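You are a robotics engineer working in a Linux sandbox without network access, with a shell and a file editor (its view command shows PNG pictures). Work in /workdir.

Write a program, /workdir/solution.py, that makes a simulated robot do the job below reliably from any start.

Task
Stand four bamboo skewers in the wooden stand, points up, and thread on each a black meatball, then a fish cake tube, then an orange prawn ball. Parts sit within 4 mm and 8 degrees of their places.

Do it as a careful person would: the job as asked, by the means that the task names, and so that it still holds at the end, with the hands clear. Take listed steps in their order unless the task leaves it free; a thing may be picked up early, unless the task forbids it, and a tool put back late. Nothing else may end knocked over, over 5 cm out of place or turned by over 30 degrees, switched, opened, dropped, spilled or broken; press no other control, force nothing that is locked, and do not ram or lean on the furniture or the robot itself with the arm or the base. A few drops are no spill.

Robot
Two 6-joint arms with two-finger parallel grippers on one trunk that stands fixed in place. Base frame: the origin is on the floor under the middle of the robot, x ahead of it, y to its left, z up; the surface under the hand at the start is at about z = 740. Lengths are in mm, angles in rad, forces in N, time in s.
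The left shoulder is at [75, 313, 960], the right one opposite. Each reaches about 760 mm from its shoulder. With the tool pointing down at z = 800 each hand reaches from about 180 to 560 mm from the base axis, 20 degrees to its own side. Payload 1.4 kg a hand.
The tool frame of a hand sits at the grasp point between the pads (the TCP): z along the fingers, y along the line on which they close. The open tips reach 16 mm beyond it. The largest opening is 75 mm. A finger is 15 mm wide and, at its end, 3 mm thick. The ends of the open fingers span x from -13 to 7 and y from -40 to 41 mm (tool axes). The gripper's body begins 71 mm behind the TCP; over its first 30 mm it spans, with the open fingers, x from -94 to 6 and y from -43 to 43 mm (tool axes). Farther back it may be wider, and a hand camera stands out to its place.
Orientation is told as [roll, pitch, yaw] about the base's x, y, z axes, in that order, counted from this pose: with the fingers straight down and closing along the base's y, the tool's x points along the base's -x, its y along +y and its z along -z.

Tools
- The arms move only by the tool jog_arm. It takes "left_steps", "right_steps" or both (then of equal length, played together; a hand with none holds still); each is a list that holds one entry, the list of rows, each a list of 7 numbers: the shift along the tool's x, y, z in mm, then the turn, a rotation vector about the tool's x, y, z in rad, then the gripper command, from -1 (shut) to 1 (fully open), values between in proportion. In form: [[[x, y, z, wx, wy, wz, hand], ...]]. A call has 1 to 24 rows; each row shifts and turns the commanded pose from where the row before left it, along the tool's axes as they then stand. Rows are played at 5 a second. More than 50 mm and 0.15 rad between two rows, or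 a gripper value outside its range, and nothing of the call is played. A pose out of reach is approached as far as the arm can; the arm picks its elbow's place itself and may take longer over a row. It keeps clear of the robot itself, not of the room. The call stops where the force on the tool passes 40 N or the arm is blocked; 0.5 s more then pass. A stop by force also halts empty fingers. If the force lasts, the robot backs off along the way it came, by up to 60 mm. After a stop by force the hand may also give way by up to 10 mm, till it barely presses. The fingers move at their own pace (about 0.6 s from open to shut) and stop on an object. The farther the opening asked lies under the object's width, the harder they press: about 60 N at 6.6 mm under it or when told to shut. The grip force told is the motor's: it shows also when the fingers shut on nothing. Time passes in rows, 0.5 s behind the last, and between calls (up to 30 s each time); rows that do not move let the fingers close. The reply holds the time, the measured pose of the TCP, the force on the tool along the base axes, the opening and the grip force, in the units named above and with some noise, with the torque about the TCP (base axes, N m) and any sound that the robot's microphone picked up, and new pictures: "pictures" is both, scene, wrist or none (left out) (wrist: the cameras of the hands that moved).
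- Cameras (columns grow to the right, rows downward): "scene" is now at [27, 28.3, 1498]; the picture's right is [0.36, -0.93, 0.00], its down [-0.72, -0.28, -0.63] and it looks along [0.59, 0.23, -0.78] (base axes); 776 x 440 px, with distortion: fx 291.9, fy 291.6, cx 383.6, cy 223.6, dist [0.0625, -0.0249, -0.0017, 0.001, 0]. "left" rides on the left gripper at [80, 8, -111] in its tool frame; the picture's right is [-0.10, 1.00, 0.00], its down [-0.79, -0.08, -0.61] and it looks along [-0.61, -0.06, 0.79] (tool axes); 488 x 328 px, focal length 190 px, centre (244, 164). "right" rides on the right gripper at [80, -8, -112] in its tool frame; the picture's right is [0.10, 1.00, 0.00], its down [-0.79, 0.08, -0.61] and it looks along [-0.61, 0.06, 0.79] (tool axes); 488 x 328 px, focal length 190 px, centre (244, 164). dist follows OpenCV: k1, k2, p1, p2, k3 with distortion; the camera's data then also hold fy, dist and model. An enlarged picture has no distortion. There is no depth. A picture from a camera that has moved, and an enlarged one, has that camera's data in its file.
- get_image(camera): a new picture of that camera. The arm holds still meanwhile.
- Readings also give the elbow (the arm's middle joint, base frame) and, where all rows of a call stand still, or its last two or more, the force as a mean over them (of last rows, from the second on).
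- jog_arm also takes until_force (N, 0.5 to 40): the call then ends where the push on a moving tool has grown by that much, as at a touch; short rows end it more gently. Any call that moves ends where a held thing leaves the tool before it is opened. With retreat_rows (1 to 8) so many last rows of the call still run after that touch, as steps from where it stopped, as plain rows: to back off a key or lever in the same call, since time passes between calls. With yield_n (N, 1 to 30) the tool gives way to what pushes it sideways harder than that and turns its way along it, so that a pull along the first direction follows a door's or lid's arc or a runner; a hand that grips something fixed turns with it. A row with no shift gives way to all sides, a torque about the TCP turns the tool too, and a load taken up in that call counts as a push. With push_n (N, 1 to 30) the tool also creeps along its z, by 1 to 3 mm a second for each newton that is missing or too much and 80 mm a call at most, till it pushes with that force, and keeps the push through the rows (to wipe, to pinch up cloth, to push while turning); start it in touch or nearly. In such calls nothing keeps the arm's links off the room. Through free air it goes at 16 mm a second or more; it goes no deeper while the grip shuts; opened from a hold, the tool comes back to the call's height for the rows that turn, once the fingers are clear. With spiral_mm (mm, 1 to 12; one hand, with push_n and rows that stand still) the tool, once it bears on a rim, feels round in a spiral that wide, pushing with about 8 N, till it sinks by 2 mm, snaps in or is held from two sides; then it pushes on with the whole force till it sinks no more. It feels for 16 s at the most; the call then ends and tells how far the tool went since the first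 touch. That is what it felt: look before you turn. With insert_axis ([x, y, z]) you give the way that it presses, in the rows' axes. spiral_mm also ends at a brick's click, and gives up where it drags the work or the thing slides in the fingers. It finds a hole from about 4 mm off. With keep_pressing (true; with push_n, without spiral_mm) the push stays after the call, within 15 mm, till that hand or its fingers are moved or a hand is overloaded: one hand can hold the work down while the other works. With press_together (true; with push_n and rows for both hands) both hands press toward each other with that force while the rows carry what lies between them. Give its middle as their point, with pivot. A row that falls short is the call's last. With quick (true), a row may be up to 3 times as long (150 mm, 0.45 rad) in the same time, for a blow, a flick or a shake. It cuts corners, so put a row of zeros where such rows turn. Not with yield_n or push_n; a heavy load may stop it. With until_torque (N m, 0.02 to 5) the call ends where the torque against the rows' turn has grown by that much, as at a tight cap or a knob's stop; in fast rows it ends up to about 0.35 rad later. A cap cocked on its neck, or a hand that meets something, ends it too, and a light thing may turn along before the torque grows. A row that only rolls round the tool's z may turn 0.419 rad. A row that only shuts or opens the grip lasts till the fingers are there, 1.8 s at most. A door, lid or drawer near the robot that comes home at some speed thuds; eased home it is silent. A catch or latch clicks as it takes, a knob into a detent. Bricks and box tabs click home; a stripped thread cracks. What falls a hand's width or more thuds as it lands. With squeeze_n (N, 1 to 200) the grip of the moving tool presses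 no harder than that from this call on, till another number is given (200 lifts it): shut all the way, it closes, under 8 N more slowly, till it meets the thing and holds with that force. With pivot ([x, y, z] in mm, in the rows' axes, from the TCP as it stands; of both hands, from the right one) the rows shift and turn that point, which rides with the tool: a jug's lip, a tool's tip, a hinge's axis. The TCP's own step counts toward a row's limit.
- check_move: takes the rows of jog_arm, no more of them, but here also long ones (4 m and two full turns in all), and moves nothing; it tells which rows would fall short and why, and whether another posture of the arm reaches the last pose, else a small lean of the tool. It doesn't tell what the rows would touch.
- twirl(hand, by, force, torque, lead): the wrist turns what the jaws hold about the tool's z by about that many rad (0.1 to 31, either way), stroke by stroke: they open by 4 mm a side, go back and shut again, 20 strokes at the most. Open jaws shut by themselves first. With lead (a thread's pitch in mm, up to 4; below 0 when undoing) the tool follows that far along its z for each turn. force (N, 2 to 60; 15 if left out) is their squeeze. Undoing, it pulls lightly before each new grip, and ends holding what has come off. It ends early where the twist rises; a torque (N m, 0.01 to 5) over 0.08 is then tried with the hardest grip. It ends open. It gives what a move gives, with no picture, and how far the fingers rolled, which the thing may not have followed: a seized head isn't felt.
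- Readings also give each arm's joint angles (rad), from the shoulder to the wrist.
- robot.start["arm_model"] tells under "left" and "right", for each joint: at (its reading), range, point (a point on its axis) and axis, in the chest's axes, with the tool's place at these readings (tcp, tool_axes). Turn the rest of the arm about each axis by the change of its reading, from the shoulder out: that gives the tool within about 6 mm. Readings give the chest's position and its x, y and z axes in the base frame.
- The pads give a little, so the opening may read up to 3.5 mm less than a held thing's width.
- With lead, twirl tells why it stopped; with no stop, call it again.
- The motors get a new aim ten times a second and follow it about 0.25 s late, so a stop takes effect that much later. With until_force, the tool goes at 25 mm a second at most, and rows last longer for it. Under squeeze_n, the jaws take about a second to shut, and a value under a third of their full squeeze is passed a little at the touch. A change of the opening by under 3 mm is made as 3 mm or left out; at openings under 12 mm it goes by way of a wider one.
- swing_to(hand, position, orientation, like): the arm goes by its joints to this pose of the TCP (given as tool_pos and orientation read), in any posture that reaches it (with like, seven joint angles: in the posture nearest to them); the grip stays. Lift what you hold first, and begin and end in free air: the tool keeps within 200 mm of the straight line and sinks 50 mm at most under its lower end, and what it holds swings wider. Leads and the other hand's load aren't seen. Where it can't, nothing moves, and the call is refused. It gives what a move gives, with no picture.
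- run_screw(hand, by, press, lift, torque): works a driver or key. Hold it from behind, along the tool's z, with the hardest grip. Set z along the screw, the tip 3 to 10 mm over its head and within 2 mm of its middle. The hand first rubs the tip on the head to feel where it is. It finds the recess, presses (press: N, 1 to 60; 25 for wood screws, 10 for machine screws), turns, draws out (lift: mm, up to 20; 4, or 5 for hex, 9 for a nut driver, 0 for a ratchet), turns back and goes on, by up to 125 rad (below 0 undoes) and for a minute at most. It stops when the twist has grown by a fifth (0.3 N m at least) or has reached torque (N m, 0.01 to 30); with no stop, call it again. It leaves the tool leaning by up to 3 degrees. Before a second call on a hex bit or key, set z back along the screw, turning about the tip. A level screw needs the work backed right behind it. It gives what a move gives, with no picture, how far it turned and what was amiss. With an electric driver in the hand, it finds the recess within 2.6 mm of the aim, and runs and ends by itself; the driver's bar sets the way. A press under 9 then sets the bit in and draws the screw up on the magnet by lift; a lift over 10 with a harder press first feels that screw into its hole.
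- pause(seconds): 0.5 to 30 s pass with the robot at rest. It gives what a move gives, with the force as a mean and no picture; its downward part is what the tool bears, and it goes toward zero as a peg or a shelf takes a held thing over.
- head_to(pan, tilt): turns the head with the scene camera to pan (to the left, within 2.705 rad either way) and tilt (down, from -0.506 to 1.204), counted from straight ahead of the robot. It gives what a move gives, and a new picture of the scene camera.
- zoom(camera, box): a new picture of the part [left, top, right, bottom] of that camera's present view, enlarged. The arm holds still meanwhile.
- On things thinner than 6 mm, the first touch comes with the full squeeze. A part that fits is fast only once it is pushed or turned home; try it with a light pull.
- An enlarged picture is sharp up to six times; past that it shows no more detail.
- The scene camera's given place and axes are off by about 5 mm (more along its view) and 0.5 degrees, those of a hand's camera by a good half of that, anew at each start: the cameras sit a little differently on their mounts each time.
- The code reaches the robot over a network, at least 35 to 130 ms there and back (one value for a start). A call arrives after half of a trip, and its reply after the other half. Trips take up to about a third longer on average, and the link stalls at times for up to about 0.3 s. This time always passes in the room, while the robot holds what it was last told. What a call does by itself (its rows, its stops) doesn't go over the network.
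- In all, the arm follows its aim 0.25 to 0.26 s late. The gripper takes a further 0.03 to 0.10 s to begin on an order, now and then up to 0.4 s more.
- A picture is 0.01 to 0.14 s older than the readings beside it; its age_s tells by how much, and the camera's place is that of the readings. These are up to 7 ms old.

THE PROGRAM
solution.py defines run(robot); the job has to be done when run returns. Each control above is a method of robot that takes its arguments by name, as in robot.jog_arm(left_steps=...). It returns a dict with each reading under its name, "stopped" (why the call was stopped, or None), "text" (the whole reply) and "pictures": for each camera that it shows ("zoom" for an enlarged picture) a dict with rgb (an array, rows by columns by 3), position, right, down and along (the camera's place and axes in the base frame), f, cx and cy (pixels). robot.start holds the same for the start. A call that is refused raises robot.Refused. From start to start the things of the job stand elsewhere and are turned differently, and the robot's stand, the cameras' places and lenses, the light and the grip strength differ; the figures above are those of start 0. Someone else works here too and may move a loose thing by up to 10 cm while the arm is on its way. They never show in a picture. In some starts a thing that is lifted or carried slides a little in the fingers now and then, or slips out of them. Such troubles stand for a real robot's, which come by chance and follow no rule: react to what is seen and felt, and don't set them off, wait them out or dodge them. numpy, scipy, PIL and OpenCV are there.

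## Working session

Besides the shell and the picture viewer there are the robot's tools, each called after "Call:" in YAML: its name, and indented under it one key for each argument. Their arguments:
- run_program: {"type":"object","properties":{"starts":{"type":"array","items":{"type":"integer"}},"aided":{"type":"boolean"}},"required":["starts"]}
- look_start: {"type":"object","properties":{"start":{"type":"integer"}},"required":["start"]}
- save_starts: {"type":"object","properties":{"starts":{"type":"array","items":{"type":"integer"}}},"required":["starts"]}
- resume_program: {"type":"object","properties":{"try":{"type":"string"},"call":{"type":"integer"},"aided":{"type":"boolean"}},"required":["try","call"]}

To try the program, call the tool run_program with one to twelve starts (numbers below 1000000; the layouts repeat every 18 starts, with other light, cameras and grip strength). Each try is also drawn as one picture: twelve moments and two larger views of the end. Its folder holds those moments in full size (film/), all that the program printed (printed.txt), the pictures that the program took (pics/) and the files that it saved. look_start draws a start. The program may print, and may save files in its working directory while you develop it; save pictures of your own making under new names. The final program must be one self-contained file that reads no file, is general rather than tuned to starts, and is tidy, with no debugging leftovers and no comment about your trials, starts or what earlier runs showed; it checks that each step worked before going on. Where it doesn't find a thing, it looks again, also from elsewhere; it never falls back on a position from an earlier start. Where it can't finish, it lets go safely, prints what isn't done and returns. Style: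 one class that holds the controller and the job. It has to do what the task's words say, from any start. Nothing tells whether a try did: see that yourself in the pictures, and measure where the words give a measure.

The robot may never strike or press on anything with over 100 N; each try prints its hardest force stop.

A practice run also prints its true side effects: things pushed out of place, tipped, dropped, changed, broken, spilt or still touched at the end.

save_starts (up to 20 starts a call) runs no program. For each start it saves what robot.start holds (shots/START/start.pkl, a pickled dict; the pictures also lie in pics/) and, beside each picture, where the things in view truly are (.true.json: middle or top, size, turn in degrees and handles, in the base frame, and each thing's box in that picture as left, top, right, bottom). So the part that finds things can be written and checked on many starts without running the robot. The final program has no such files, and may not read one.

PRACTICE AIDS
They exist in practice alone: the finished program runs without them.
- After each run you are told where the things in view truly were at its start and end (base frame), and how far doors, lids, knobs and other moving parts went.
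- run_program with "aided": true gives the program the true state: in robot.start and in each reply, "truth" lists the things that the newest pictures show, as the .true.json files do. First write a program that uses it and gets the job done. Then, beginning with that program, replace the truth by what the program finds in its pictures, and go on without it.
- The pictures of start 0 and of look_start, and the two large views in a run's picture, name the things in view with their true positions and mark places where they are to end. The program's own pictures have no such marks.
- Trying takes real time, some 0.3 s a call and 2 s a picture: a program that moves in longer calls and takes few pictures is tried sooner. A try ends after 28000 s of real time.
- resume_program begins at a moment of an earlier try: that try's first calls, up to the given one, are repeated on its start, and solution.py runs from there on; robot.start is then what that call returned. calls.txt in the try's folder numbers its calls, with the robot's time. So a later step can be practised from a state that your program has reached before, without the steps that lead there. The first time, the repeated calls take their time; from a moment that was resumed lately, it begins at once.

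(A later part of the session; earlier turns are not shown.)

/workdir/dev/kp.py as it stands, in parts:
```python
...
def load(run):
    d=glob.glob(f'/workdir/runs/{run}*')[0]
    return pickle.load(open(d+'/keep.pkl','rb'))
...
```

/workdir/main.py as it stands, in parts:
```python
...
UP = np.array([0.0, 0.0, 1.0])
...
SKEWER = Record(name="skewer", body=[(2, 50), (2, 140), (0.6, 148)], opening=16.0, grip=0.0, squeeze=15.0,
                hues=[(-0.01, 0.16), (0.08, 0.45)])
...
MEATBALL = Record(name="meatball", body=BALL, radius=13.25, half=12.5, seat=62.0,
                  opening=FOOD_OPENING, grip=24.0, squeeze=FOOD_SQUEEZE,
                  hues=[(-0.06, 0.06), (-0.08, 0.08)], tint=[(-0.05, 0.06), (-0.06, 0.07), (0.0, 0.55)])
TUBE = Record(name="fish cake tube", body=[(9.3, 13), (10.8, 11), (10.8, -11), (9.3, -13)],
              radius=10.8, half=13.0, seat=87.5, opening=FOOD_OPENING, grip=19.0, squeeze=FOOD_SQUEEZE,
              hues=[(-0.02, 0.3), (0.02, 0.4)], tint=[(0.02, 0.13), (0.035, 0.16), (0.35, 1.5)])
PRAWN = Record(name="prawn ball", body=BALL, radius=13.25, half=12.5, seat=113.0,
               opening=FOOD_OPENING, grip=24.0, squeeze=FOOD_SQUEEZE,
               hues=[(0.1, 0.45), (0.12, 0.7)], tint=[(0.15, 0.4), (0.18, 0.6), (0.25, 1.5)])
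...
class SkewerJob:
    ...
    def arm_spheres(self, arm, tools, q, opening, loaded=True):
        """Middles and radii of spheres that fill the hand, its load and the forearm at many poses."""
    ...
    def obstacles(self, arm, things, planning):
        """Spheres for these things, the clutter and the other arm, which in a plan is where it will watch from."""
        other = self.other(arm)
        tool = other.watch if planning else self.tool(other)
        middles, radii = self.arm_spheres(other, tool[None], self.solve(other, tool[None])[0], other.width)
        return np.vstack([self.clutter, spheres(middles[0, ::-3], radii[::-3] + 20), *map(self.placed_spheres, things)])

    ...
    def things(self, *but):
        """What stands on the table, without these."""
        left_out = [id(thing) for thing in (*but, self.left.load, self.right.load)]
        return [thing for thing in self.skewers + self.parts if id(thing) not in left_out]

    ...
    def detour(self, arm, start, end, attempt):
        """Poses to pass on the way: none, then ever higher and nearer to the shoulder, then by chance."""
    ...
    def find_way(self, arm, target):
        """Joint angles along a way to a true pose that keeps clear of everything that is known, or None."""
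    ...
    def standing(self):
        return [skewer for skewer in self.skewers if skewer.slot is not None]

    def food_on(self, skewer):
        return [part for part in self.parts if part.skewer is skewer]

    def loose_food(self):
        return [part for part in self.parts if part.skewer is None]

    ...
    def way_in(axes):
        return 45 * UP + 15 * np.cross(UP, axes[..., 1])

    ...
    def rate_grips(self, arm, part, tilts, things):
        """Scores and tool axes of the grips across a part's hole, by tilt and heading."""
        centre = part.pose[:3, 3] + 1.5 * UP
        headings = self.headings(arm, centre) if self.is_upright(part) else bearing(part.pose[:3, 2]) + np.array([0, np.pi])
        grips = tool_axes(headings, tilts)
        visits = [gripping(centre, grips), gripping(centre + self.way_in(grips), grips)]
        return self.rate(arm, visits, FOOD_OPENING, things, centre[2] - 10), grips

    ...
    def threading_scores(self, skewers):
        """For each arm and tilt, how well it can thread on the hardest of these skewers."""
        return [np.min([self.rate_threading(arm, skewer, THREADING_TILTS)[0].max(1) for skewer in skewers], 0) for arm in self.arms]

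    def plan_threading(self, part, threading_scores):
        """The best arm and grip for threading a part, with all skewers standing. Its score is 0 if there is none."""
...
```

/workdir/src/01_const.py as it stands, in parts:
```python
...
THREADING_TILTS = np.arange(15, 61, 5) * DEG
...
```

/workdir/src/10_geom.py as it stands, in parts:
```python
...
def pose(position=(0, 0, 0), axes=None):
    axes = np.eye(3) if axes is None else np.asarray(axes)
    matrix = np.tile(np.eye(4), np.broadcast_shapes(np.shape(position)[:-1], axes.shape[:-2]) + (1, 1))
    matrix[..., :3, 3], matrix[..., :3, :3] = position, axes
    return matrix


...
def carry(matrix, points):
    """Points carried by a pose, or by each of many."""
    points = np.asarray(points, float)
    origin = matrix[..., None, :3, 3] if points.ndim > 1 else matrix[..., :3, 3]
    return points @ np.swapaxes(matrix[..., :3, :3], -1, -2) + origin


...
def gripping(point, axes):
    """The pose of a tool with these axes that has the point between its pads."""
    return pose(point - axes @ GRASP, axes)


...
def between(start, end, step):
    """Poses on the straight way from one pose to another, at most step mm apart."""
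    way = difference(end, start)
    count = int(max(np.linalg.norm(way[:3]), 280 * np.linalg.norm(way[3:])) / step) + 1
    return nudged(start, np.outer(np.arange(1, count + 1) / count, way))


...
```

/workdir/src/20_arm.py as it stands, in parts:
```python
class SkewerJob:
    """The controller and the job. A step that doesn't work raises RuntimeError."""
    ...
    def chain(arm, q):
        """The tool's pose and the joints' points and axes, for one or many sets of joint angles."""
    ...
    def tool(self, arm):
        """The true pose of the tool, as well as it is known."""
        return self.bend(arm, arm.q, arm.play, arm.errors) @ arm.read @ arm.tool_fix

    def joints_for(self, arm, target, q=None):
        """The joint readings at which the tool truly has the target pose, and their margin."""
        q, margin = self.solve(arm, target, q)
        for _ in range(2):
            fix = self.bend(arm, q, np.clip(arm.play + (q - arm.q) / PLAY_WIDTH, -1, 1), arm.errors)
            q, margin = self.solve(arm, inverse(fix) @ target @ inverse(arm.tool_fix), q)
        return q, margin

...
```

View /workdir/runs/018_start6/film.png

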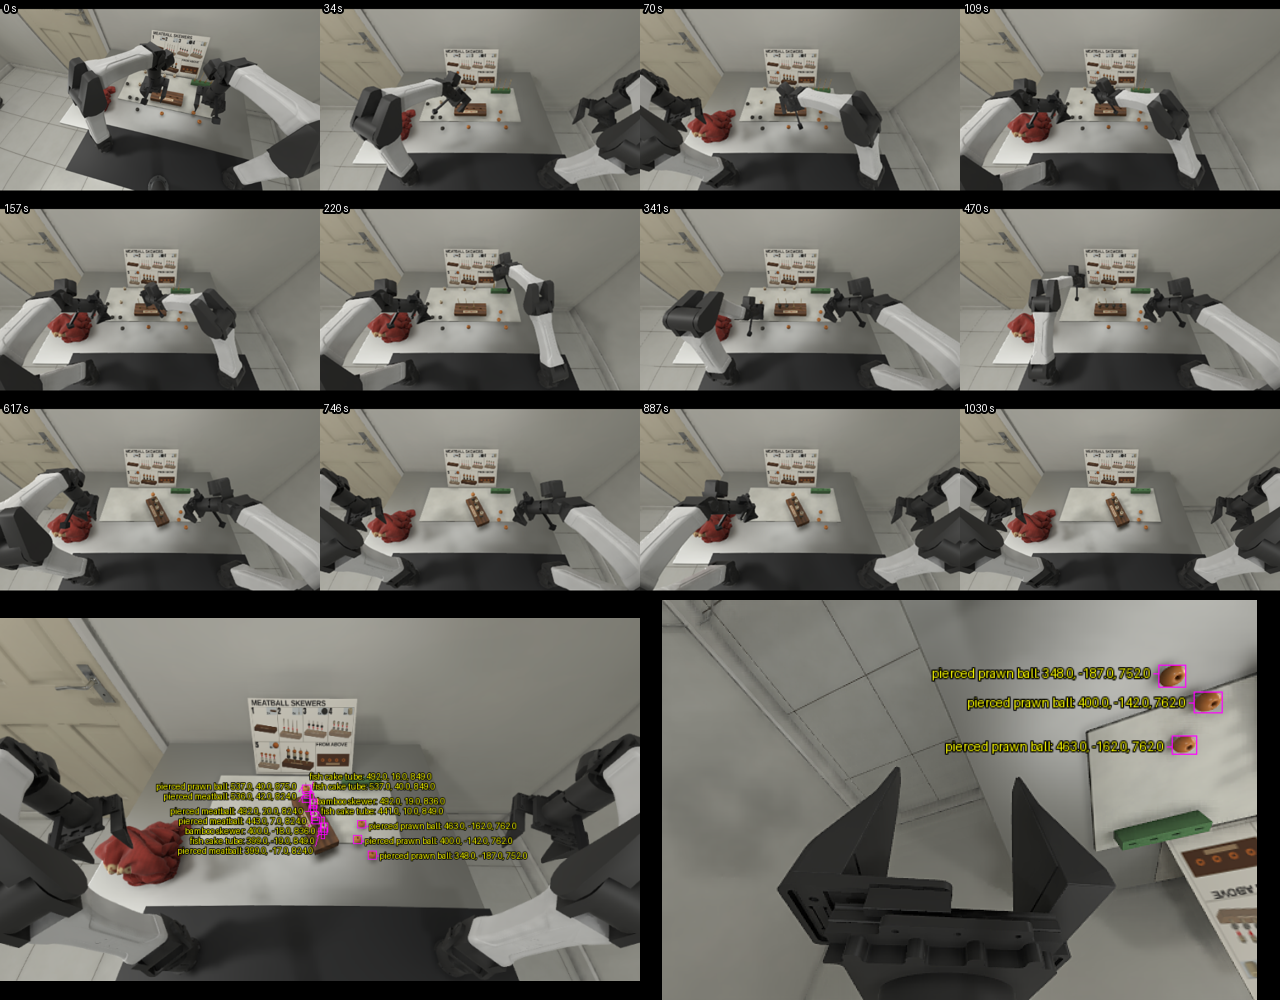

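```bash
cd /workdir && sed -n 812,895p runs/018_start6/log.txt | cut -c1-210
```

```text
 581.0 c463    fit#186 prawn ball share 0.78 moved [ 0.3   0.47 -0.15] [0. 0. 0.] est-true [-0.6  0.2  0.6] tilt 0.0/0.0
 581.0 c463    settle left [-1.   0.   7.5] [347.15  66.61 754.07] [2.00,1.00,2.00]
 582.4 c464     drive left 1 dq [ 0  0  0 14  6  0] err [ 1.  -0.3 -5.1 10.9  1.1  2.4] [-0.29 -0.13  0.19] F [-1.7, 1.1, 3.1] w 39.1 0.0 
 582.4 c464     = True
 584.2 c465    opening left 24.0 (1.5,) -> 24.3 6.0 
 584.2 c465   glide left P[331.9  79.1 804.6] z[ 0.45 -0.36 -0.82] 8
 586.5 c466    drive left 6 dq [  -5 -202   42  145  -12   -4] err [ 0.1  1.5 -2.5 -3.1 -2.2 -2.6] [ 1.01 -1.14  0.5 ] F [2.2, -3.2, -2.9] w 24.3 6.1 
 586.5 c467   fit#187 prawn ball share 0.82 moved [-0.29  0.42 -0.29] [0. 0. 0.] est-true [-0.7  0.2  0.5] tilt 1.1/1.0
 586.5 c467  STEP
 586.5 c467  thread left skewer[477.  131.3 761.8]
 586.5 c467   travel left P[472.2 133.2 956.5] z[ 0.52 -0.21 -0.83]
 589.9 c468    drive left 11 dq [-295   53 -772  739   14    0] err [ 1.7 -3.   2.6 -2.7  0.5 -2.7] [-0.27 -0.52  0.62] F [0.0, -0.1, 0.2] w 24.3 6.0 
 589.9 c468   watch right
 589.9 c468   glide left P[472.2 133.2 941.5] z[ 0.52 -0.21 -0.83] 7
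 591.5 c469    drive left 3 dq [  1  10  50 -59  -1   3] err [-0.5 -1.7  3.5  0.  -1.8  3.2] [-0.95  0.11 -0.5 ] F [-1.5, 0.5, 1.9] w 24.3 6.0 
 591.5 c469   sight_threading left skewer[477.  131.3 761.8]
 592.4 c470    look#188 left True [ 0.24 -0.25 -0.12] [ 0.05  0.16 -0.09]
 592.4 c472    fit#189 prawn ball share 0.89 moved [ 0.78 -0.48 -0.5 ] [0. 0. 0.] est-true [ 0.5 -0.6 -0.3] tilt 0.3/0.0
 592.4 c472    fit#190 skewer share 1.00 moved [ 0.03  0.04 -0.43] [0.23 0.2  0.01] est-true [ 0.3 -0.3 -0.4] tilt 0.3/0.0
 592.4 c472    = [-1.07 -0.91 22.09]
 592.4 c472   enter left [ 7.16 -0.06 21.35] [477.74 131.02 909.56] 11 1.00
 592.4 c472    settle left [ 7.16 -0.06 21.35] [478.05 130.89 913.06] [1.00,1.00,1.50] [ -38.77   15.28 -431.74]
 593.8 c473     drive left 1 dq [ 0 16  0 -7  7  0] err [-1.3 -1.5  7.6 -4.2 -2.8 -2.8] [-0.97  0.62 -1.56] F [0.5, -0.8, 1.1] w 24.3 6.7 
 593.8 c473     = True
 595.0 c474    drive left 2 dq [ 0 30  0  0  0  0] err [ 0.2  1.9 -0.2  0.1  2.4  1.7] [ 0.06  0.22 -0.74] F [-2.5, 0.4, 0.6] w 24.3 6.3 
 595.0 c474    = True
 595.0 c474   sight_threading left skewer[477.2 131.6 761.6]
 595.8 c475    look#191 left True [-0.24  0.01 -0.09] [0.05 0.03 0.  ]
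 595.8 c477    fit#192 prawn ball share 0.88 moved [-0.02 -0.03 -0.07] [0. 0. 0.] est-true [0.6 0.2 0.2] tilt 2.8/3.0
 595.8 c477    fit#193 skewer share 0.99 moved [ 0.07  0.01 -0.  ] [ 0.07 -0.49  0.01] est-true [ 0.4 -0.1 -0. ] tilt 0.5/1.0
 595.8 c477    = [-0.25  0.42  0.18]
 595.8 c477   glide left P[471.  133.8 905.9] z[ 0.52 -0.21 -0.83] 4
 598.0 c478    drive left 4 dq [   1  -19  101 -131   -6   -1] err [-0.2 -2.7 -0.9  2.  -0.8 -2.7] [0.   0.08 1.26] F [4.9, -2.8, 0.2] w 24.3 6.1 
 598.0 c478   glide left P[471.3 133.8 895.8] z[ 0.52 -0.21 -0.83] 4
 599.7 c479    drive left 3 dq [  0  18  24 -39   1   2] err [-0.   1.   1.4 -0.1  4.3  2.5] [-0.22  0.74 -0.89] F [2.7, -1.0, 1.9] w 24.3 5.8 
 599.7 c479   glide left P[471.6 133.9 885.8] z[ 0.52 -0.21 -0.83] 4
 601.1 c480    drive left 3 dq [  0  14  20 -37  -5  -3] err [-0.4  0.9 -1.6  2.  -1.1  0.6] [-0.01 -0.01 -0.06] F [-0.6, -1.3, 3.3] w 24.3 6.0 
 601.1 c480   settle left [ 0.19 -0.05 11.05] [477.19 131.57 876.5 ] [1.00,1.00,2.00]
 601.1 c480    = True
 601.1 c480   let_go left
 602.1 c481    opening left 39.0 (1.5,) -> 39.5 0.1 
 602.1 c481   glide left P[471.8 132.9 950.7] z[ 0.52 -0.21 -0.83] 8
 605.0 c482    drive left 9 dq [   2  -69 -177  245    0   -1] err [-1.8 -1.1 -3.1  2.6 -3.7 -3.3] [0.36 0.23 1.29] F [-0.3, -0.4, -1.6] w 39.5 0.1 
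 605.8 c483   look#194 left True [ 0.33  0.3  -0.1 ] [0.02 0.   0.03]
 605.8 c485   fit#195 skewer share 0.69 moved [ 0.47 -0.41 -0.52] [ 0.1   0.04 -0.25] est-true [ 0.5 -0.5 -0.5] tilt 0.1/0.0
 605.8 c485   fit#196 prawn ball share 0.86 moved [ 0.42 -0.34  0.21] [0. 0. 0.] est-true [ 1.   0.  -0.3] tilt 0.1/1.0
 605.8 c485   = True
 605.8 c485  STEP
 605.8 c485  fetch_food plan(left prawn ball[ 398.3 -145.   762.2] 1.63) skewer[477.5  81.1 761.9]
 605.8 c485   watch right
 605.8 c485   travel left P[ 393.7 -125.4  814.3] z[ 0.13 -0.56 -0.82]
 611.4 c486    drive left 14 dq [ 474  543 -303 -201 -282 -400] err [-38.4 -55.1 -18.7 -55.3  78.2 -23.2] [44.15  3.88 40.57] F [0.2, 7.8, 7.3] w 39.9 2.7 
 611.4 c486    RAISE the left arm was stopped (None)
 611.4 c486  recover
 611.4 c486  survey
 611.4 c486   travel left P[ 250.  470. 1000.] z[ 0.  0. -1.]
 618.9 c488    drive left 29 dq [-1508  -690   305  1077   220   226] err [ 133.9  149.2 -187.2  133.   124.4   64. ] [24.35 -3.58 10.28] F [-4.6, -4.0, -2.5] w 39.5 0.1 
 618.9 c488   travel right P[ 250. -470. 1000.] z[ 0.  0. -1.]
 624.1 c489    drive right 21 dq [-976  451 -586  835  459  317] err [  4.1  -8.6  23.3 -14.   -1.6   5. ] [-0.83  2.53 -3.44] F [-3.3, 1.1, -2.9] w 74.9 0.0 
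 624.1 c489   find_fixtures
 624.1 c496   fit#197 prawn ball share 1.00 moved [ 0.67 -3.85  0.24] [0. 0. 0.] est-true [-0.4  0.1  0.2] tilt 0.0/2.0
 624.1 c496   fit#198 fish cake tube share 0.93 moved [ 0.28 -3.55  0.04] [0. 0. 0.] est-true [-0.8  0.4  0.5] tilt 0.0/2.0
 624.1 c496   fit#199 meatball share 0.89 moved [ 0.49 -1.69  0.18] [0. 0. 0.] est-true [0.4 0.3 0.2] tilt 0.0/2.0
 624.1 c496   fit#200 skewer share 0.83 moved [ 0.07  0.15 -0.04] [ 1.74 -0.37  0.02] est-true [-1.5 -0.1 -0.1] tilt 1.8/2.0
 624.1 c496   fit#201 fish cake tube share 0.40 moved [ 0.98 -1.48  0.39] [0. 0. 0.] est-true [-0.7  6.1  0.9] tilt 0.0/4.0
 624.1 c496   fit#202 meatball share 0.53 moved [ 1.3  -3.65  0.48] [0. 0. 0.] est-true [-0.5 -0.1  0.5] tilt 0.0/4.0
 624.1 c496   fit#203 skewer share 0.49 moved [-0.22  0.55  0.03] [ 3.58  1.12 -0.08] est-true [-0.5  0.5 -0.1] tilt 3.8/4.0
 624.1 c496   fit#204 fish cake tube share 0.38 moved [-0.42  3.   -0.13] [0. 0. 0.] est-true [ 3.1 -3.9  0.4] tilt 0.0/4.0
 624.1 c496   fit#205 meatball share 0.71 moved [-1.07  4.39 -0.42] [0. 0. 0.] est-true [ 0.5  0.5 -0.4] tilt 0.0/4.0
 624.1 c496   fit#206 skewer share 0.52 moved [ 0.18 -0.38 -0.11] [-3.62 -1.43 -0.06] est-true [-0.1  0.4 -0.3] tilt 3.9/4.0
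 624.1 c496   fit#207 fish cake tube share 0.88 moved [-0.16 -2.27  0.27] [0. 0. 0.] est-true [-0.2 -0.5  0.8] tilt 0.0/1.0
 624.1 c496   fit#208 meatball share 0.92 moved [-0.09  0.13 -0.04] [0. 0. 0.] est-true [-0.2 -0.1 -0. ] tilt 0.0/0.0
 624.1 c496   fit#209 skewer share 0.92 moved [-0.04  0.27  0.01] [ 0.24  0.32 -0.03] est-true [-0.7  0.7  0. ] tilt 0.4/0.0
 624.1 c498   found prawn ball[ 460.7 -165.3  762.2] [0. 0. 1.] est-true [-0.4 -0.   0.2] tilt 0.0/0.0
 624.1 c500   found prawn ball[ 345.8 -189.6  752.5] [0. 0. 1.] est-true [-0.2 -0.   0.5] tilt 0.0/0.0
 624.1 c501   found prawn ball[ 397.9 -144.9  762.2] [0. 0. 1.] est-true [-0.4 -0.   0.2] tilt 0.0/0.0
 624.1 c505   watch left
 624.1 c505    travel left P[314.8 227.1 985. ] z[ 0.41 -0.58 -0.71]
 653.8 c506     drive left 21 dq [ 574 -638  775 -754 -756 -640] err [-570.1  641.6 -777.1  757.1  766.2  643.4] [-44.27 242.79  25.72] F [-3.5, -1.4, -1.5] w 39.5 0.1 
 653.8 c506     RAISE the left arm was stopped (None)
 653.8 c506  recover
 653.8 c506  survey
 653.8 c506   travel left P[ 250.  470. 1000.] z[ 0.  0. -1.]
 655.5 c507    drive left 3 dq [-137 -152  189 -135 -137  -69] err [ -2.    6.3 -15.    7.7   4.7  -1.2] [0.46 2.14 2.02] F [3.5, 2.4, 2.0] w 39.5 0.0 
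```

```bash
cd /workdir && cat >> dev/kp.py <<'E'
def snap(run,call,start=None):
    """the job as it was at a STEP"""
    import io
    d=glob.glob(f'/workdir/runs/{run}*')[0]
    snaps,packs=pickle.load(open(d+'/snaps.pkl','rb'))
    C=dict(SKEWER=SKEWER,MEATBALL=MEATBALL,TUBE=TUBE,PRAWN=PRAWN)
    class U(pickle.Unpickler):
        def persistent_load(self,n): return C[n] if isinstance(n,str) else cv2.imdecode(packs[n],cv2.IMREAD_UNCHANGED).astype(np.float32)
    j=SkewerJob.__new__(SkewerJob);vars(j).update(U(io.BytesIO(snaps[call])).load());return j
E
python3 - <<'E'
exec(open('/workdir/dev/kp.py').read())
j=snap('018_start6',485);arm=j.left
part=[p for p in j.loose_food() if abs(p.pose[0,3]-398)<5][0]
plan=j.plan_threading(part,j.threading_scores([j.standing()[1]]))
target=gripping(part.pose[:3,3]+1.5*UP+j.way_in(plan.axes),plan.axes);print(target[:3,3],target[:3,2])
q=j.find_way(arm,target);T=j.chain(arm,q)[0]
path=between(j.tool(arm),target,22)
m,r=j.arm_spheres(arm,path,q,arm.width);ob=j.obstacles(arm,j.things(),False)
room=j.room(m,r,ob)
P=j.chain(arm,q)[1]
for k in range(len(q)): print(path[k,:3,3],q[k],room[k].round(),P[k,2].round(),P[k,3].round(),P[k,4].round(),carry(path[k],arm.mount[:3,3]).round())
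print(arm.range)
E
sed -n 484,490p runs/018_start6/calls.txt | cut -c1-250; ls runs/018_start6/film
```

```text
[ 393.72 -125.37  814.27] [ 0.13 -0.56 -0.82]
[466.52 114.18 942.04] [ 0.42  0.31  1.69  0.53  1.54 -0.03] 17.0 [ 152.  259. 1211.] [ 378.  159. 1164.] [ 446.  128. 1126.] [353. 178. 989.]
[460.92  95.75 932.21] [ 0.46  0.33  1.71  0.5   1.52 -0.06] 19.0 [ 154.  254. 1210.] [ 375.  145. 1154.] [ 442.  112. 1116.] [352. 167. 979.]
[455.32  77.32 922.39] [ 0.49  0.35  1.72  0.47  1.51 -0.08] 5.0 [ 157.  247. 1208.] [ 372.  132. 1144.] [ 438.   96. 1106.] [352. 156. 969.]
[449.72  58.9  912.56] [ 0.53  0.38  1.72  0.44  1.49 -0.11] 9.0 [ 161.  241. 1205.] [ 370.  118. 1135.] [ 434.   80. 1096.] [352. 144. 959.]
[444.12  40.47 902.73] [ 0.57  0.41  1.71  0.41  1.47 -0.13] 13.0 [ 165.  233. 1202.] [ 368.  104. 1125.] [ 431.   64. 1087.] [352. 132. 949.]
[438.52  22.04 892.9 ] [ 0.6   0.44  1.71  0.39  1.45 -0.16] 8.0 [ 170.  225. 1198.] [ 366.   90. 1115.] [ 427.   47. 1077.] [353. 120. 939.]
[432.92   3.61 883.07] [ 0.64  0.48  1.69  0.37  1.43 -0.19] 20.0 [ 174.  215. 1194.] [ 364.   75. 1106.] [ 424.   30. 1067.] [354. 107. 929.]
[427.32 -14.81 873.24] [ 0.67  0.52  1.67  0.35  1.41 -0.21] 13.0 [ 179.  206. 1189.] [ 362.   60. 1096.] [ 421.   14. 1058.] [356.  94. 919.]
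[421.72 -33.24 863.41] [ 0.7   0.57  1.64  0.34  1.39 -0.24] 17.0 [ 183.  195. 1183.] [ 361.   45. 1087.] [ 418.   -3. 1048.] [358.  80. 909.]
[416.12 -51.67 853.58] [ 0.73  0.61  1.6   0.34  1.37 -0.27] 24.0 [ 188.  185. 1176.] [ 360.   29. 1077.] [ 415.  -21. 1038.] [360.  66. 899.]
[410.52 -70.09 843.76] [ 0.77  0.66  1.55  0.34  1.35 -0.31] 33.0 [ 192.  173. 1168.] [ 359.   13. 1068.] [ 412.  -38. 1028.] [362.  51. 889.]
[404.92 -88.52 833.93] [ 0.79  0.72  1.5   0.34  1.32 -0.34] 30.0 [ 196.  162. 1159.] [ 358.   -3. 1058.] [ 410.  -56. 1018.] [365.  36. 879.]
[ 399.32 -106.95  824.1 ] [ 0.82  0.78  1.44  0.35  1.3  -0.37] 23.0 [ 200.  150. 1148.] [ 358.  -20. 1049.] [ 408.  -74. 1009.] [368.  20. 869.]
[ 393.72 -125.37  814.27] [ 0.85  0.84  1.37  0.37  1.28 -0.41] 22.0 [ 203.  138. 1137.] [ 357.  -37. 1040.] [405. -92. 999.] [371.   3. 859.]
[[-2.58  3.02]
 [-1.54  2.06]
 [ 0.03  3.05]
 [-1.54  1.54]
 [ 0.03  3.11]
 [-2.06  2.06]]
484 606.0 s zoom
485 606.1 s zoom
486 611.4 s jog_arm
487 616.8 s jog_arm
488 618.9 s jog_arm
489 624.1 s jog_arm
490 624.2 s zoom
00_0s.png
01_34s.png
02_70s.png
03_109s.png
04_157s.png
05_220s.png
06_341s.png
07_470s.png
08_617s.png
09_746s.png
10_887s.png
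11_1030s.png
```

```bash
cd /workdir && python3 - <<'E'
exec(open('/workdir/dev/kp.py').read())
j=snap('018_start6',485);arm=j.left
part=[p for p in j.loose_food() if abs(p.pose[0,3]-398)<5][0]
plan=j.plan_threading(part,j.threading_scores([j.standing()[1]]))
target=gripping(part.pose[:3,3]+1.5*UP+j.way_in(plan.axes),plan.axes)
start=j.tool(arm);ob=j.obstacles(arm,j.things(),False)
for attempt in range(14):
    stops=[start,*j.detour(arm,start,target,attempt),target]
    path=np.concatenate([start[None]]+[between(a,b,22) for a,b in zip(stops,stops[1:]) if np.abs(a-b).max()>1e-6])
    q,m=j.joints_for(arm,path);room=j.room(*j.arm_spheres(arm,path,q,arm.width),ob)
    print(attempt,m.min().round(2),np.abs(np.diff(q,axis=0)).max().round(2),room.round().astype(int))
print(j.tool(j.right)[:3,3])
for s in j.standing(): print(s.slot,s.pose[:3,3],len(j.food_on(s)))
for p in j.loose_food():
    for a in j.arms:
        sc,g=j.rate_grips(a,p,THREADING_TILTS,j.things(p));print(p.pose[:3,3],a.name,sc.max(1))
print(j.threading_scores([j.standing()[1]]))
E
```

```text
0 0.56 0.07 [33 17 19  5  9 13  8 20 13 17 24 33 30 23 22]
1 0.56 0.07 [33 18 21  7 15 14 16 25 22 31 38 28 14  7 14 22]
2 0.56 0.06 [33 20 23 14 16 20 20 34 31 39 48 31 16  3  3 11 22]
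3 0.56 0.07 [33 22 25 20 20 27 25 37 39 45 54 36 20  6  5  3 10 22]
4 0.56 0.06 [33 24 27 26 26 35 33 41 48 52 54 36 19  3  5  6  3  3 11 22]
5 0.56 0.06 [33 26 30 33 32 41 43 49 59 62 51 34 18  1  3  5  6  4  2 10 22]
6 0.56 0.06 [33 44 39 43 45 45 53 56 60 70 67 49 31 13 -3  2  5  7  1  0  0  9 22]
7 0.52 0.07 [33 50 67 64 66 68 68 73 76 79 87 69 50 32 14 -5 -2  4  8  4 -3 -2 -2  8 22]
8 0.46 0.09 [ 33  52  71 205 211 212 212 212 212 212 109  89  69  49  30  11  -8  -6  -5   4   8   1  -6  -4  -4   7  22]
9 0.39 0.11 [ 33  53  73 205 209 217 225 233 237 237 237 112  91  72  53  34  17   0  -9  -8  -7   1   5  -1  -8  -6  -5   7  22]
10 0.3 0.12 [ 33  50  67 204 207 210 216 223 231 239 247 255 262 118  98  80  62  45  28  13   1  -9 -10  -9  -1   2  -4  -9  -8  -6   6  22]
11 0.14 0.22 [ 33  51  69 205 207 212 218 225 232 239 247 255 263 272 125 107  90  73  55  38  21  13   1 -10 -12 -11  -3   0  -5 -10 -10  -7   6  22]
12 0.56 0.11 [ 33  29  28  38  53  67  82  99 128 121 116 110  93  79  79  64  51  37  25  15   8   6   4   9  14  15  22]
13 0.56 0.07 [33 35 40 34 39 46 50 60 65 73 69 49 29  9  8  8  7  6  6  6  6  8  9  5  3  2 10 22]
[ 325.19 -161.7   989.06]
0 [477.66 131.17 761.48] 3
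1 [477.49  81.06 761.89] 2
2 [476.6   31.69 761.79] 2
3 [476.37 -18.35 761.56] 2
[ 460.82 -165.23  762.2 ] left [0.   0.   0.   1.31 1.4  1.4  1.4  1.41 1.41 0.82]
[ 460.82 -165.23  762.2 ] right [1.6 1.6 1.6 1.6 1.6 1.6 1.6 1.6 1.6 0. ]
[ 345.81 -189.58  752.5 ] left [0.   0.   0.   0.   0.   0.   0.   1.48 1.03 0.  ]
[ 345.81 -189.58  752.5 ] right [1.6  1.6  1.6  1.6  1.6  1.6  1.59 1.58 1.16 0.  ]
[ 398.33 -144.96  762.2 ] left [0.   0.   0.95 1.51 1.52 1.53 1.53 1.53 1.54 0.89]
[ 398.33 -144.96  762.2 ] right [1.6 1.6 1.6 1.6 1.6 1.6 1.6 1.6 1.6 0. ]
[array([1.59, 1.59, 1.59, 1.59, 1.59, 1.59, 1.59, 1.59, 1.59, 1.58]), array([0.  , 0.  , 0.  , 0.  , 1.26, 1.54, 1.54, 1.54, 1.55, 1.56])]
```

```bash
cd /workdir && sed -n 768,792p runs/018_start16/log.txt | cut -c1-220; echo; sed -n 955,975p runs/018_start16/log.txt | cut -c1-220; for s in 6 16 0 9; do echo == $s; grep "(1.5,)" runs/018_start$s/log.txt | grep -v "39.0 (1.5" | awk '{printf "%s %s %s>%s/%s%s; ", $2,$4,$5,$8,$9,($10?"!":"")}'; echo; done
```

```text
 581.6 c465    settle left [ 5.69 -0.01 20.03] [480.95  29.2  913.42] [1.00,1.00,1.50] [ -25.26   16.25 -483.97]
 583.0 c466     drive left 1 dq [ 0 14  0  8 -5  0] err [ 0.   3.   8.   1.7 -0.7 -2.1] [-2.13  1.32 -4.46] F [2.8, -2.7, 1.9] w 19.9 1.6 
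 584.2 c467     drive left 1 dq [  0  -5   0 -12  -3   0] err [ 0.1 -1.3  4.6 -9.3  0.8 -0.7] [ 0.81 -0.37 -0.04] F [5.0, -4.5, 0.7] w 19.9 1.5 
 584.2 c467     = True
 585.6 c468    drive left 2 dq [ 0 28  0  0  0  0] err [ 0.1 -1.   5.4 -8.6 -2.1 -0.8] [ 0.2  -0.59 -0.54] F [0.0, 0.3, 1.7] w 19.9 1.5 
 585.6 c468    = True
 585.6 c468   sight_threading left skewer[480.1  29.2 761.9]
 586.4 c469    look#168 left True [ 0.08 -0.01 -0.08] [-0.01  0.    0.03]
 586.4 c471    fit#169 fish cake tube share 0.82 moved [-0.07  0.05  0.11] [-0.65 -1.01  0.  ] est-true [-0.7  0.8  0.3] tilt 0.9/2.0
 586.4 c471    fit#170 skewer share 1.00 moved [-0.03  0.01 -0.  ] [-0.16  0.26  0.03] est-true [-0.7  0.2 -0. ] tilt 0.3/0.0
 586.4 c471    = [ 0.65 -0.56  2.34]
 586.4 c471   glide left P[475.1  32.7 900. ] z[ 0.46 -0.29 -0.84] 4
 588.6 c472    drive left 5 dq [  7   1  82 -98   9   5] err [-0.   8.3 -5.3  0.2  0.8 -1.3] [ 0.98 -0.4  -2.08] F [-0.1, 0.2, 2.4] w 19.9 1.4 
 588.6 c472   glide left P[474.9  32.5 887.4] z[ 0.46 -0.29 -0.84] 4
 590.2 c473    drive left 3 dq [  1   6  36 -45   0   2] err [ 0.7  1.1 -3.5  5.6  3.6  3.8] [-0.15  0.22  0.11] F [0.3, -0.2, 2.1] w 19.9 1.3 
 590.2 c473   glide left P[474.7  32.4 874.8] z[ 0.46 -0.29 -0.84] 4
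 592.3 c474    TEXT stopped in row 6 (left hand): the held thing left the tool; the commanded pose is now the measured one
 592.3 c474    drive left 4 dq [ -1  15  32 -50  -4  -4] err [ 1.3 -3.8  1.1 -1.   3.3  0.2] [ 0.09 -0.16  1.5 ] F [0.0, 0.0, -0.1] w 19.2 0.1 stopped in row 6 (left hand): the held thing left the tool; the commanded pos
 592.3 c474    RAISE the left arm was stopped (stopped in row 6 (left hand): the held thing left the tool; the commanded pose is now the measured one)
 592.3 c474  recover
 592.3 c474   glide left P[476.4  33.9 939.6] z[ 0.47 -0.3  -0.83] 8
 594.9 c475    drive left 8 dq [ -10  -72 -146  202   -8   -6] err [-0.  -9.   7.7 -8.8 -2.1 -0.9] [-0.1  -0.29  2.46] F [-4.1, 1.3, -4.1] w 19.2 0.1 
 594.9 c476   fit#171 fish cake tube share 0.28 moved [ 0.75 -0.35  2.96] [-0.81 -1.26  0.  ] est-true [ 1.3  0.8 89.3] tilt 3.2/0.0
 594.9 c476   fit#172 fish cake tube share 0.34 moved [ 5.76 -1.27  4.32] [ 6.36  9.91 -0.01] est-true [ 6.3 -0.1 90.6] tilt 10.0/0.0
 594.9 c476  survey

 711.8 c566   look#212 left True [-0.04  0.    0.02] [-0.01  0.01  0.  ]
 711.8 c567   fit#213 fish cake tube share 1.00 moved [-1.48  1.73  0.82] [0. 0. 0.] est-true [-1.2  1.8  0.5] tilt 0.0/0.0
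 711.8 c567   close_on left fish cake tube[697.3 217.4 763.5] [0.  0.  1.5] array
 711.8 c567    glide left P[692.  219.2 773.1] z[ 0.61 -0.21 -0.77]
 713.9 c568     drive left 5 dq [ 17 142 -88 -35   7   2] err [ -3.4 -16.9  11.2  -3.    4.    3.8] [0.77 2.59 6.56] F [-11.5, 1.9, 1.8] w 38.6 0.2 
 714.6 c569    look#214 left True [ 0.07 -0.13  0.08] [-0.02  0.    0.01]
 714.6 c570    fit#215 fish cake tube share 0.92 moved [-0.1  -0.16 -0.  ] [0. 0. 0.] est-true [-1.3  1.6  0.5] tilt 0.0/0.0
 714.6 c570    settle left [-1.   0.   7.5] [697.19 217.21 765.02] [2.00,1.00,2.00]
 716.0 c571     drive left 1 dq [  0  19   0 -13 -16   0] err [  0.9 -10.8  -4.8  -3.8  -1.5   1.2] [ 3.84 -1.22  8.97] F [-8.0, 1.0, 1.1] w 38.6 0.2 
 717.1 c572     drive left 1 dq [ 0 12  0 10  2  0] err [-0.1 -5.3 -7.3  4.8  0.3  0.8] [ 1.97 -0.07  5.35] F [-8.4, 1.1, 1.4] w 38.6 0.0 
 718.1 c573     drive left 1 dq [0 9 0 0 0 0] err [-0.9 -4.2  2.8 -2.5 -1.1 -0.7] [0.53 0.35 1.9 ] F [-6.8, 0.8, 2.5] w 38.6 0.0 
 718.1 c573     = True
 719.9 c574    opening left 19.0 (1.5,) -> 20.9 1.3 
 719.9 c574   glide left P[679.4 222.5 814.3] z[ 0.61 -0.21 -0.77] 8
 722.2 c575    TEXT stopped in row 6 (left hand): the held thing left the tool; the commanded pose is now the measured one
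 722.2 c575    drive left 6 dq [  -3 -143   99   41    4  -12] err [ -2.4  45.9 -41.4   3.3  -2.5   2.1] [  4.02   0.62 -12.7 ] F [-1.9, 0.1, -0.6] w 18.7 0.1 stopped in row 6 (left hand): the held thing left the tool; t
 722.2 c575    RAISE the left arm was stopped (stopped in row 6 (left hand): the held thing left the tool; the commanded pose is now the measured one)
 722.2 c575  recover
 722.2 c575   glide left P[679.4 222.5 814.3] z[ 0.61 -0.21 -0.77] 8
 723.6 c576    drive left 2 dq [  2 -46  42  -4   3  -2] err [-0.8 -1.3  2.7  1.5  5.  -3.3] [-0.61  1.51 -0.51] F [7.3, -0.7, -1.6] w 18.7 0.1 
 723.6 c577   fit#216 fish cake tube share 0.12 moved [ 0.37 -0.23  0.62] [-0.07 -0.2  -0.  ] est-true [-5.9  3.2 43.1] tilt 0.4/1.0
== 6
c215 left 24.0>24.3/1.8; c243 left 24.0>23.2/3.0!; c274 left 24.0>23.2/4.0!; c306 left 24.0>24.3/1.4; c343 left 19.0>19.8/2.1; c372 left 19.0>18.2/2.6!; c402 left 19.0>19.0/2.2; c434 left 19.0>20.1/1.6; c465 left 24.0>24.3/6.0; 
== 16
c69 left 24.0>24.0/10.7; c116 right 24.0>26.4/1.9; c319 right 24.0>23.8/1.3!; c352 right 24.0>24.2/2.2; c385 right 24.0>22.8/3.6!; c417 left 24.0>22.6/3.4!; c458 left 19.0>19.9/1.4; c505 right 19.0>18.7/2.9!; c538 right 19.0>20.6/0.8; c574 left 19.0>20.9/1.3; 
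== 0
c72 left 24.0>25.1/7.0; c245 left 24.0>23.6/1.9; c275 left 24.0>24.7/1.4; c306 left 24.0>24.3/0.1!; c392 left 24.0>23.2/7.3; c449 left 24.0>24.3/1.4; c579 left 24.0>23.9/0.1; 
== 9
c70 right 24.0>26.4/2.2; c277 left 24.0>24.5/2.2; c309 left 24.0>23.3/3.7!; c339 left 24.0>24.2/10.4; c375 left 24.0>24.2/10.9; c423 left 19.0>18.5/2.5; c454 left 19.0>19.2/0.9!; c485 left 19.0>20.4/2.2; c522 right 19.0>17.5/3.2; c550 right 24.0>26.2/2.9; c580 right 24.0>25.2/5.6; c610 right 24.0>25.2/5.0; c643 right 24.0>25.2/6.1; 
```

```bash
cd /workdir && sed -n 486,506p runs/018_start0/log.txt | cut -c1-220; echo; sed -n 590,606p runs/018_start0/log.txt | cut -c1-220
```

```text
 387.1 c298    drive left 14 dq [-423  161  336 -510 -129 -202] err [ 0.8 -5.8  2.3 -0.7 -2.5 -2. ] [ 0.11 -0.67  1.81] F [2.2, -0.5, 2.3] w 38.8 0.0 
 387.9 c299   look#107 left True [-0.49  0.47 -0.29] [ 0.01 -0.09 -0.03]
 387.9 c300   fit#108 meatball share 0.96 moved [-0.27  0.    0.16] [0. 0. 0.] est-true [0.2 0.4 0.4] tilt 0.0/0.0
 387.9 c300   close_on left meatball[509.7 305.  762.4] [0.  0.  1.5] array
 387.9 c300    glide left P[504.5 304.9 772.4] z[ 0.57  0.01 -0.82]
 389.9 c301     drive left 4 dq [   6  159  -46 -108    5    4] err [-1.2 -0.4  0.5 -0.6 -3.7  1.3] [ 0.01 -0.13  0.14] F [-6.8, 1.1, 3.3] w 38.8 0.1 
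 390.8 c302    look#109 left True [ 0.21  0.12 -0.01] [ 0.05  0.06 -0.01]
 390.8 c303    fit#110 meatball share 1.00 moved [-0.26 -0.03  0.11] [0. 0. 0.] est-true [-0.   0.4  0.5] tilt 0.0/0.0
 390.8 c303    settle left [-1.   0.   7.5] [509.41 304.93 763.97] [2.00,1.00,2.00]
 392.0 c304     drive left 1 dq [0 6 0 0 0 0] err [ -0.1  -2.    0.8 -10.   -0.   -0.1] [2.28 0.14 1.68] F [-3.6, 0.3, 2.6] w 38.8 0.0 
 393.2 c305     drive left 1 dq [0 0 0 9 0 0] err [-0.6  2.8 -3.7 -1.5 -0.4 -0.5] [ 1.28  0.28 -0.04] F [-2.3, -0.4, 1.7] w 38.8 0.0 
 393.2 c305     = True
 395.5 c306    TEXT stopped in row 1 (left hand): the held thing left the tool; the commanded pose is now the measured one
 395.5 c306    opening left 24.0 (1.5,) -> 24.3 0.1 stopped in row 1 (left hand): the held thing left the tool; the commanded pose is now the measured one
 395.5 c306   glide left P[489.8 304.7 814.3] z[ 0.57  0.01 -0.82] 8
 397.7 c307    drive left 6 dq [   2 -161   45  103    3    0] err [ 0.1  2.1 -2.9  4.5  4.1  1.8] [-0.2   0.55 -0.5 ] F [5.0, -0.4, -1.0] w 24.3 0.0 
 397.7 c308   fit#111 meatball share 0.18 moved [-0.43  0.2  -1.06] [0. 0. 0.] est-true [-16.    1.5  42.7] tilt 0.2/0.0
 397.7 c308   fit#112 meatball share 0.21 moved [-1.49  0.41 -0.8 ] [0. 0. 0.] est-true [-17.    1.7  42.9] tilt 0.2/0.0
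 397.7 c308   RAISE the meatball doesn't show in the left hand
 397.7 c308  recover
 397.7 c309   fit#113 meatball share 0.18 moved [-0.42  0.2  -1.06] [0. 0. 0.] est-true [-16.    1.5  42.7] tilt 0.2/0.0

 498.0 c386   look#133 left True [-0.07 -1.43  1.11] [ 0.14  0.24 -0.26]
 498.0 c387   fit#134 meatball share 1.00 moved [-0.77 -0.69  0.22] [0. 0. 0.] est-true [-82.7  36.2   0.7] tilt 0.0/0.0
 498.0 c387   close_on left meatball[221.7 337.9 752.7] [0.  0.  1.5] array
 498.0 c387    glide left P[222.6 338.1 764.7] z[-0.25 -0.06 -0.97]
 499.7 c388     drive left 4 dq [ -13  181  -22 -164   -1   -5] err [ 7.6  0.4 -8.4  6.4 -4.2  2.4] [ 2.58 -1.48  0.91] F [-3.0, -0.9, 1.8] w 38.8 0.1 
 500.6 c389    look#135 left True [ 0.19 -0.02  0.1 ] [-0.02 -0.04  0.02]
 500.6 c390    fit#136 meatball share 1.00 moved [ 0.02 -0.34  0.29] [0. 0. 0.] est-true [-82.7  35.9   1. ] tilt 0.0/0.0
 500.6 c390    settle left [-1.   0.   7.5] [221.71 337.58 754.51] [2.00,1.00,2.00]
 501.8 c391     drive left 1 dq [ 0 18  0 -6  7  0] err [-2.  -4.  -0.8 -2.1  0.4 -0.1] [1.46 0.83 0.42] F [0.3, -0.3, 0.7] w 38.8 0.1 
 501.8 c391     = True
 503.4 c392    opening left 24.0 (1.5,) -> 23.2 7.3 
 503.4 c392   glide left P[208.8 335.4 806.5] z[-0.25 -0.06 -0.97] 8
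 503.8 c393    TEXT stopped in row 1 (left hand): the held thing left the tool; the commanded pose is now the measured one
 503.8 c393    drive left 6 dq [   2 -206   41  157    0    0] err [  -2.2  203.3  -39.1 -158.5    0.2   -0.3] [ 14.56   4.46 -44.65] F [-0.5, -1.1, 0.4] w 23.9 0.2 stopped in row 1 (left hand): the held thing left the t
 503.8 c393    RAISE the left arm was stopped (stopped in row 1 (left hand): the held thing left the tool; the commanded pose is now the measured one)
 503.8 c393  recover
 503.8 c393   glide left P[208.8 335.4 806.5] z[-0.25 -0.06 -0.97] 8
```

```bash
cd /workdir && python3 - <<'E'
exec(open('/workdir/dev/kp.py').read())
K=load('018_start16')
last=None
for n,k in enumerate(K):
    if 560<k['call']<600:
        for t in k['truth']:
            if 'tube' in t['name'] and t['centre'][1]>150:
                if str(t)!=last: print(n,k['call'],t)
                last=str(t)
K=load('018_start0')
for n,k in enumerate(K):
    if 300<k['call']<320:
        for t in k['truth']:
            if 'meatball' in t['name'] and abs(t['centre'][1]-306)<30 and t['centre'][0]>450:
                if str(t)!=last: print(n,k['call'],t)
                last=str(t)
E
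python3 dev/kp.py 018_start16 213 215 216 166 169 171 raw; cp /tmp/m.png /tmp/m1.png; python3 dev/kp.py 018_start0 110 111 134 136 137 138 raw
```

```text
211 563 {'name': 'fish cake tube', 'centre': [695.0, 222.0, 763.0], 'size': [22.0, 21.0, 26.0], 'yaw': 136.0, 'tilt': 0, 'foot_top_z': [750.0, 776.0]}
216 577 {'name': 'fish cake tube', 'centre': [686.0, 224.0, 763.0], 'size': [22.0, 21.0, 26.0], 'yaw': 129.0, 'tilt': 1, 'foot_top_z': [750.0, 776.0]}
109 302 {'name': 'pierced meatball', 'centre': [513.0, 306.0, 762.0], 'size': [27.0, 26.0, 25.0], 'yaw': -142.0, 'tilt': 0, 'foot_top_z': [750.0, 775.0]}
111 308 {'name': 'pierced meatball', 'centre': [513.0, 305.0, 762.0], 'size': [27.0, 26.0, 25.0], 'yaw': -142.0, 'tilt': 0, 'foot_top_z': [750.0, 775.0]}
```

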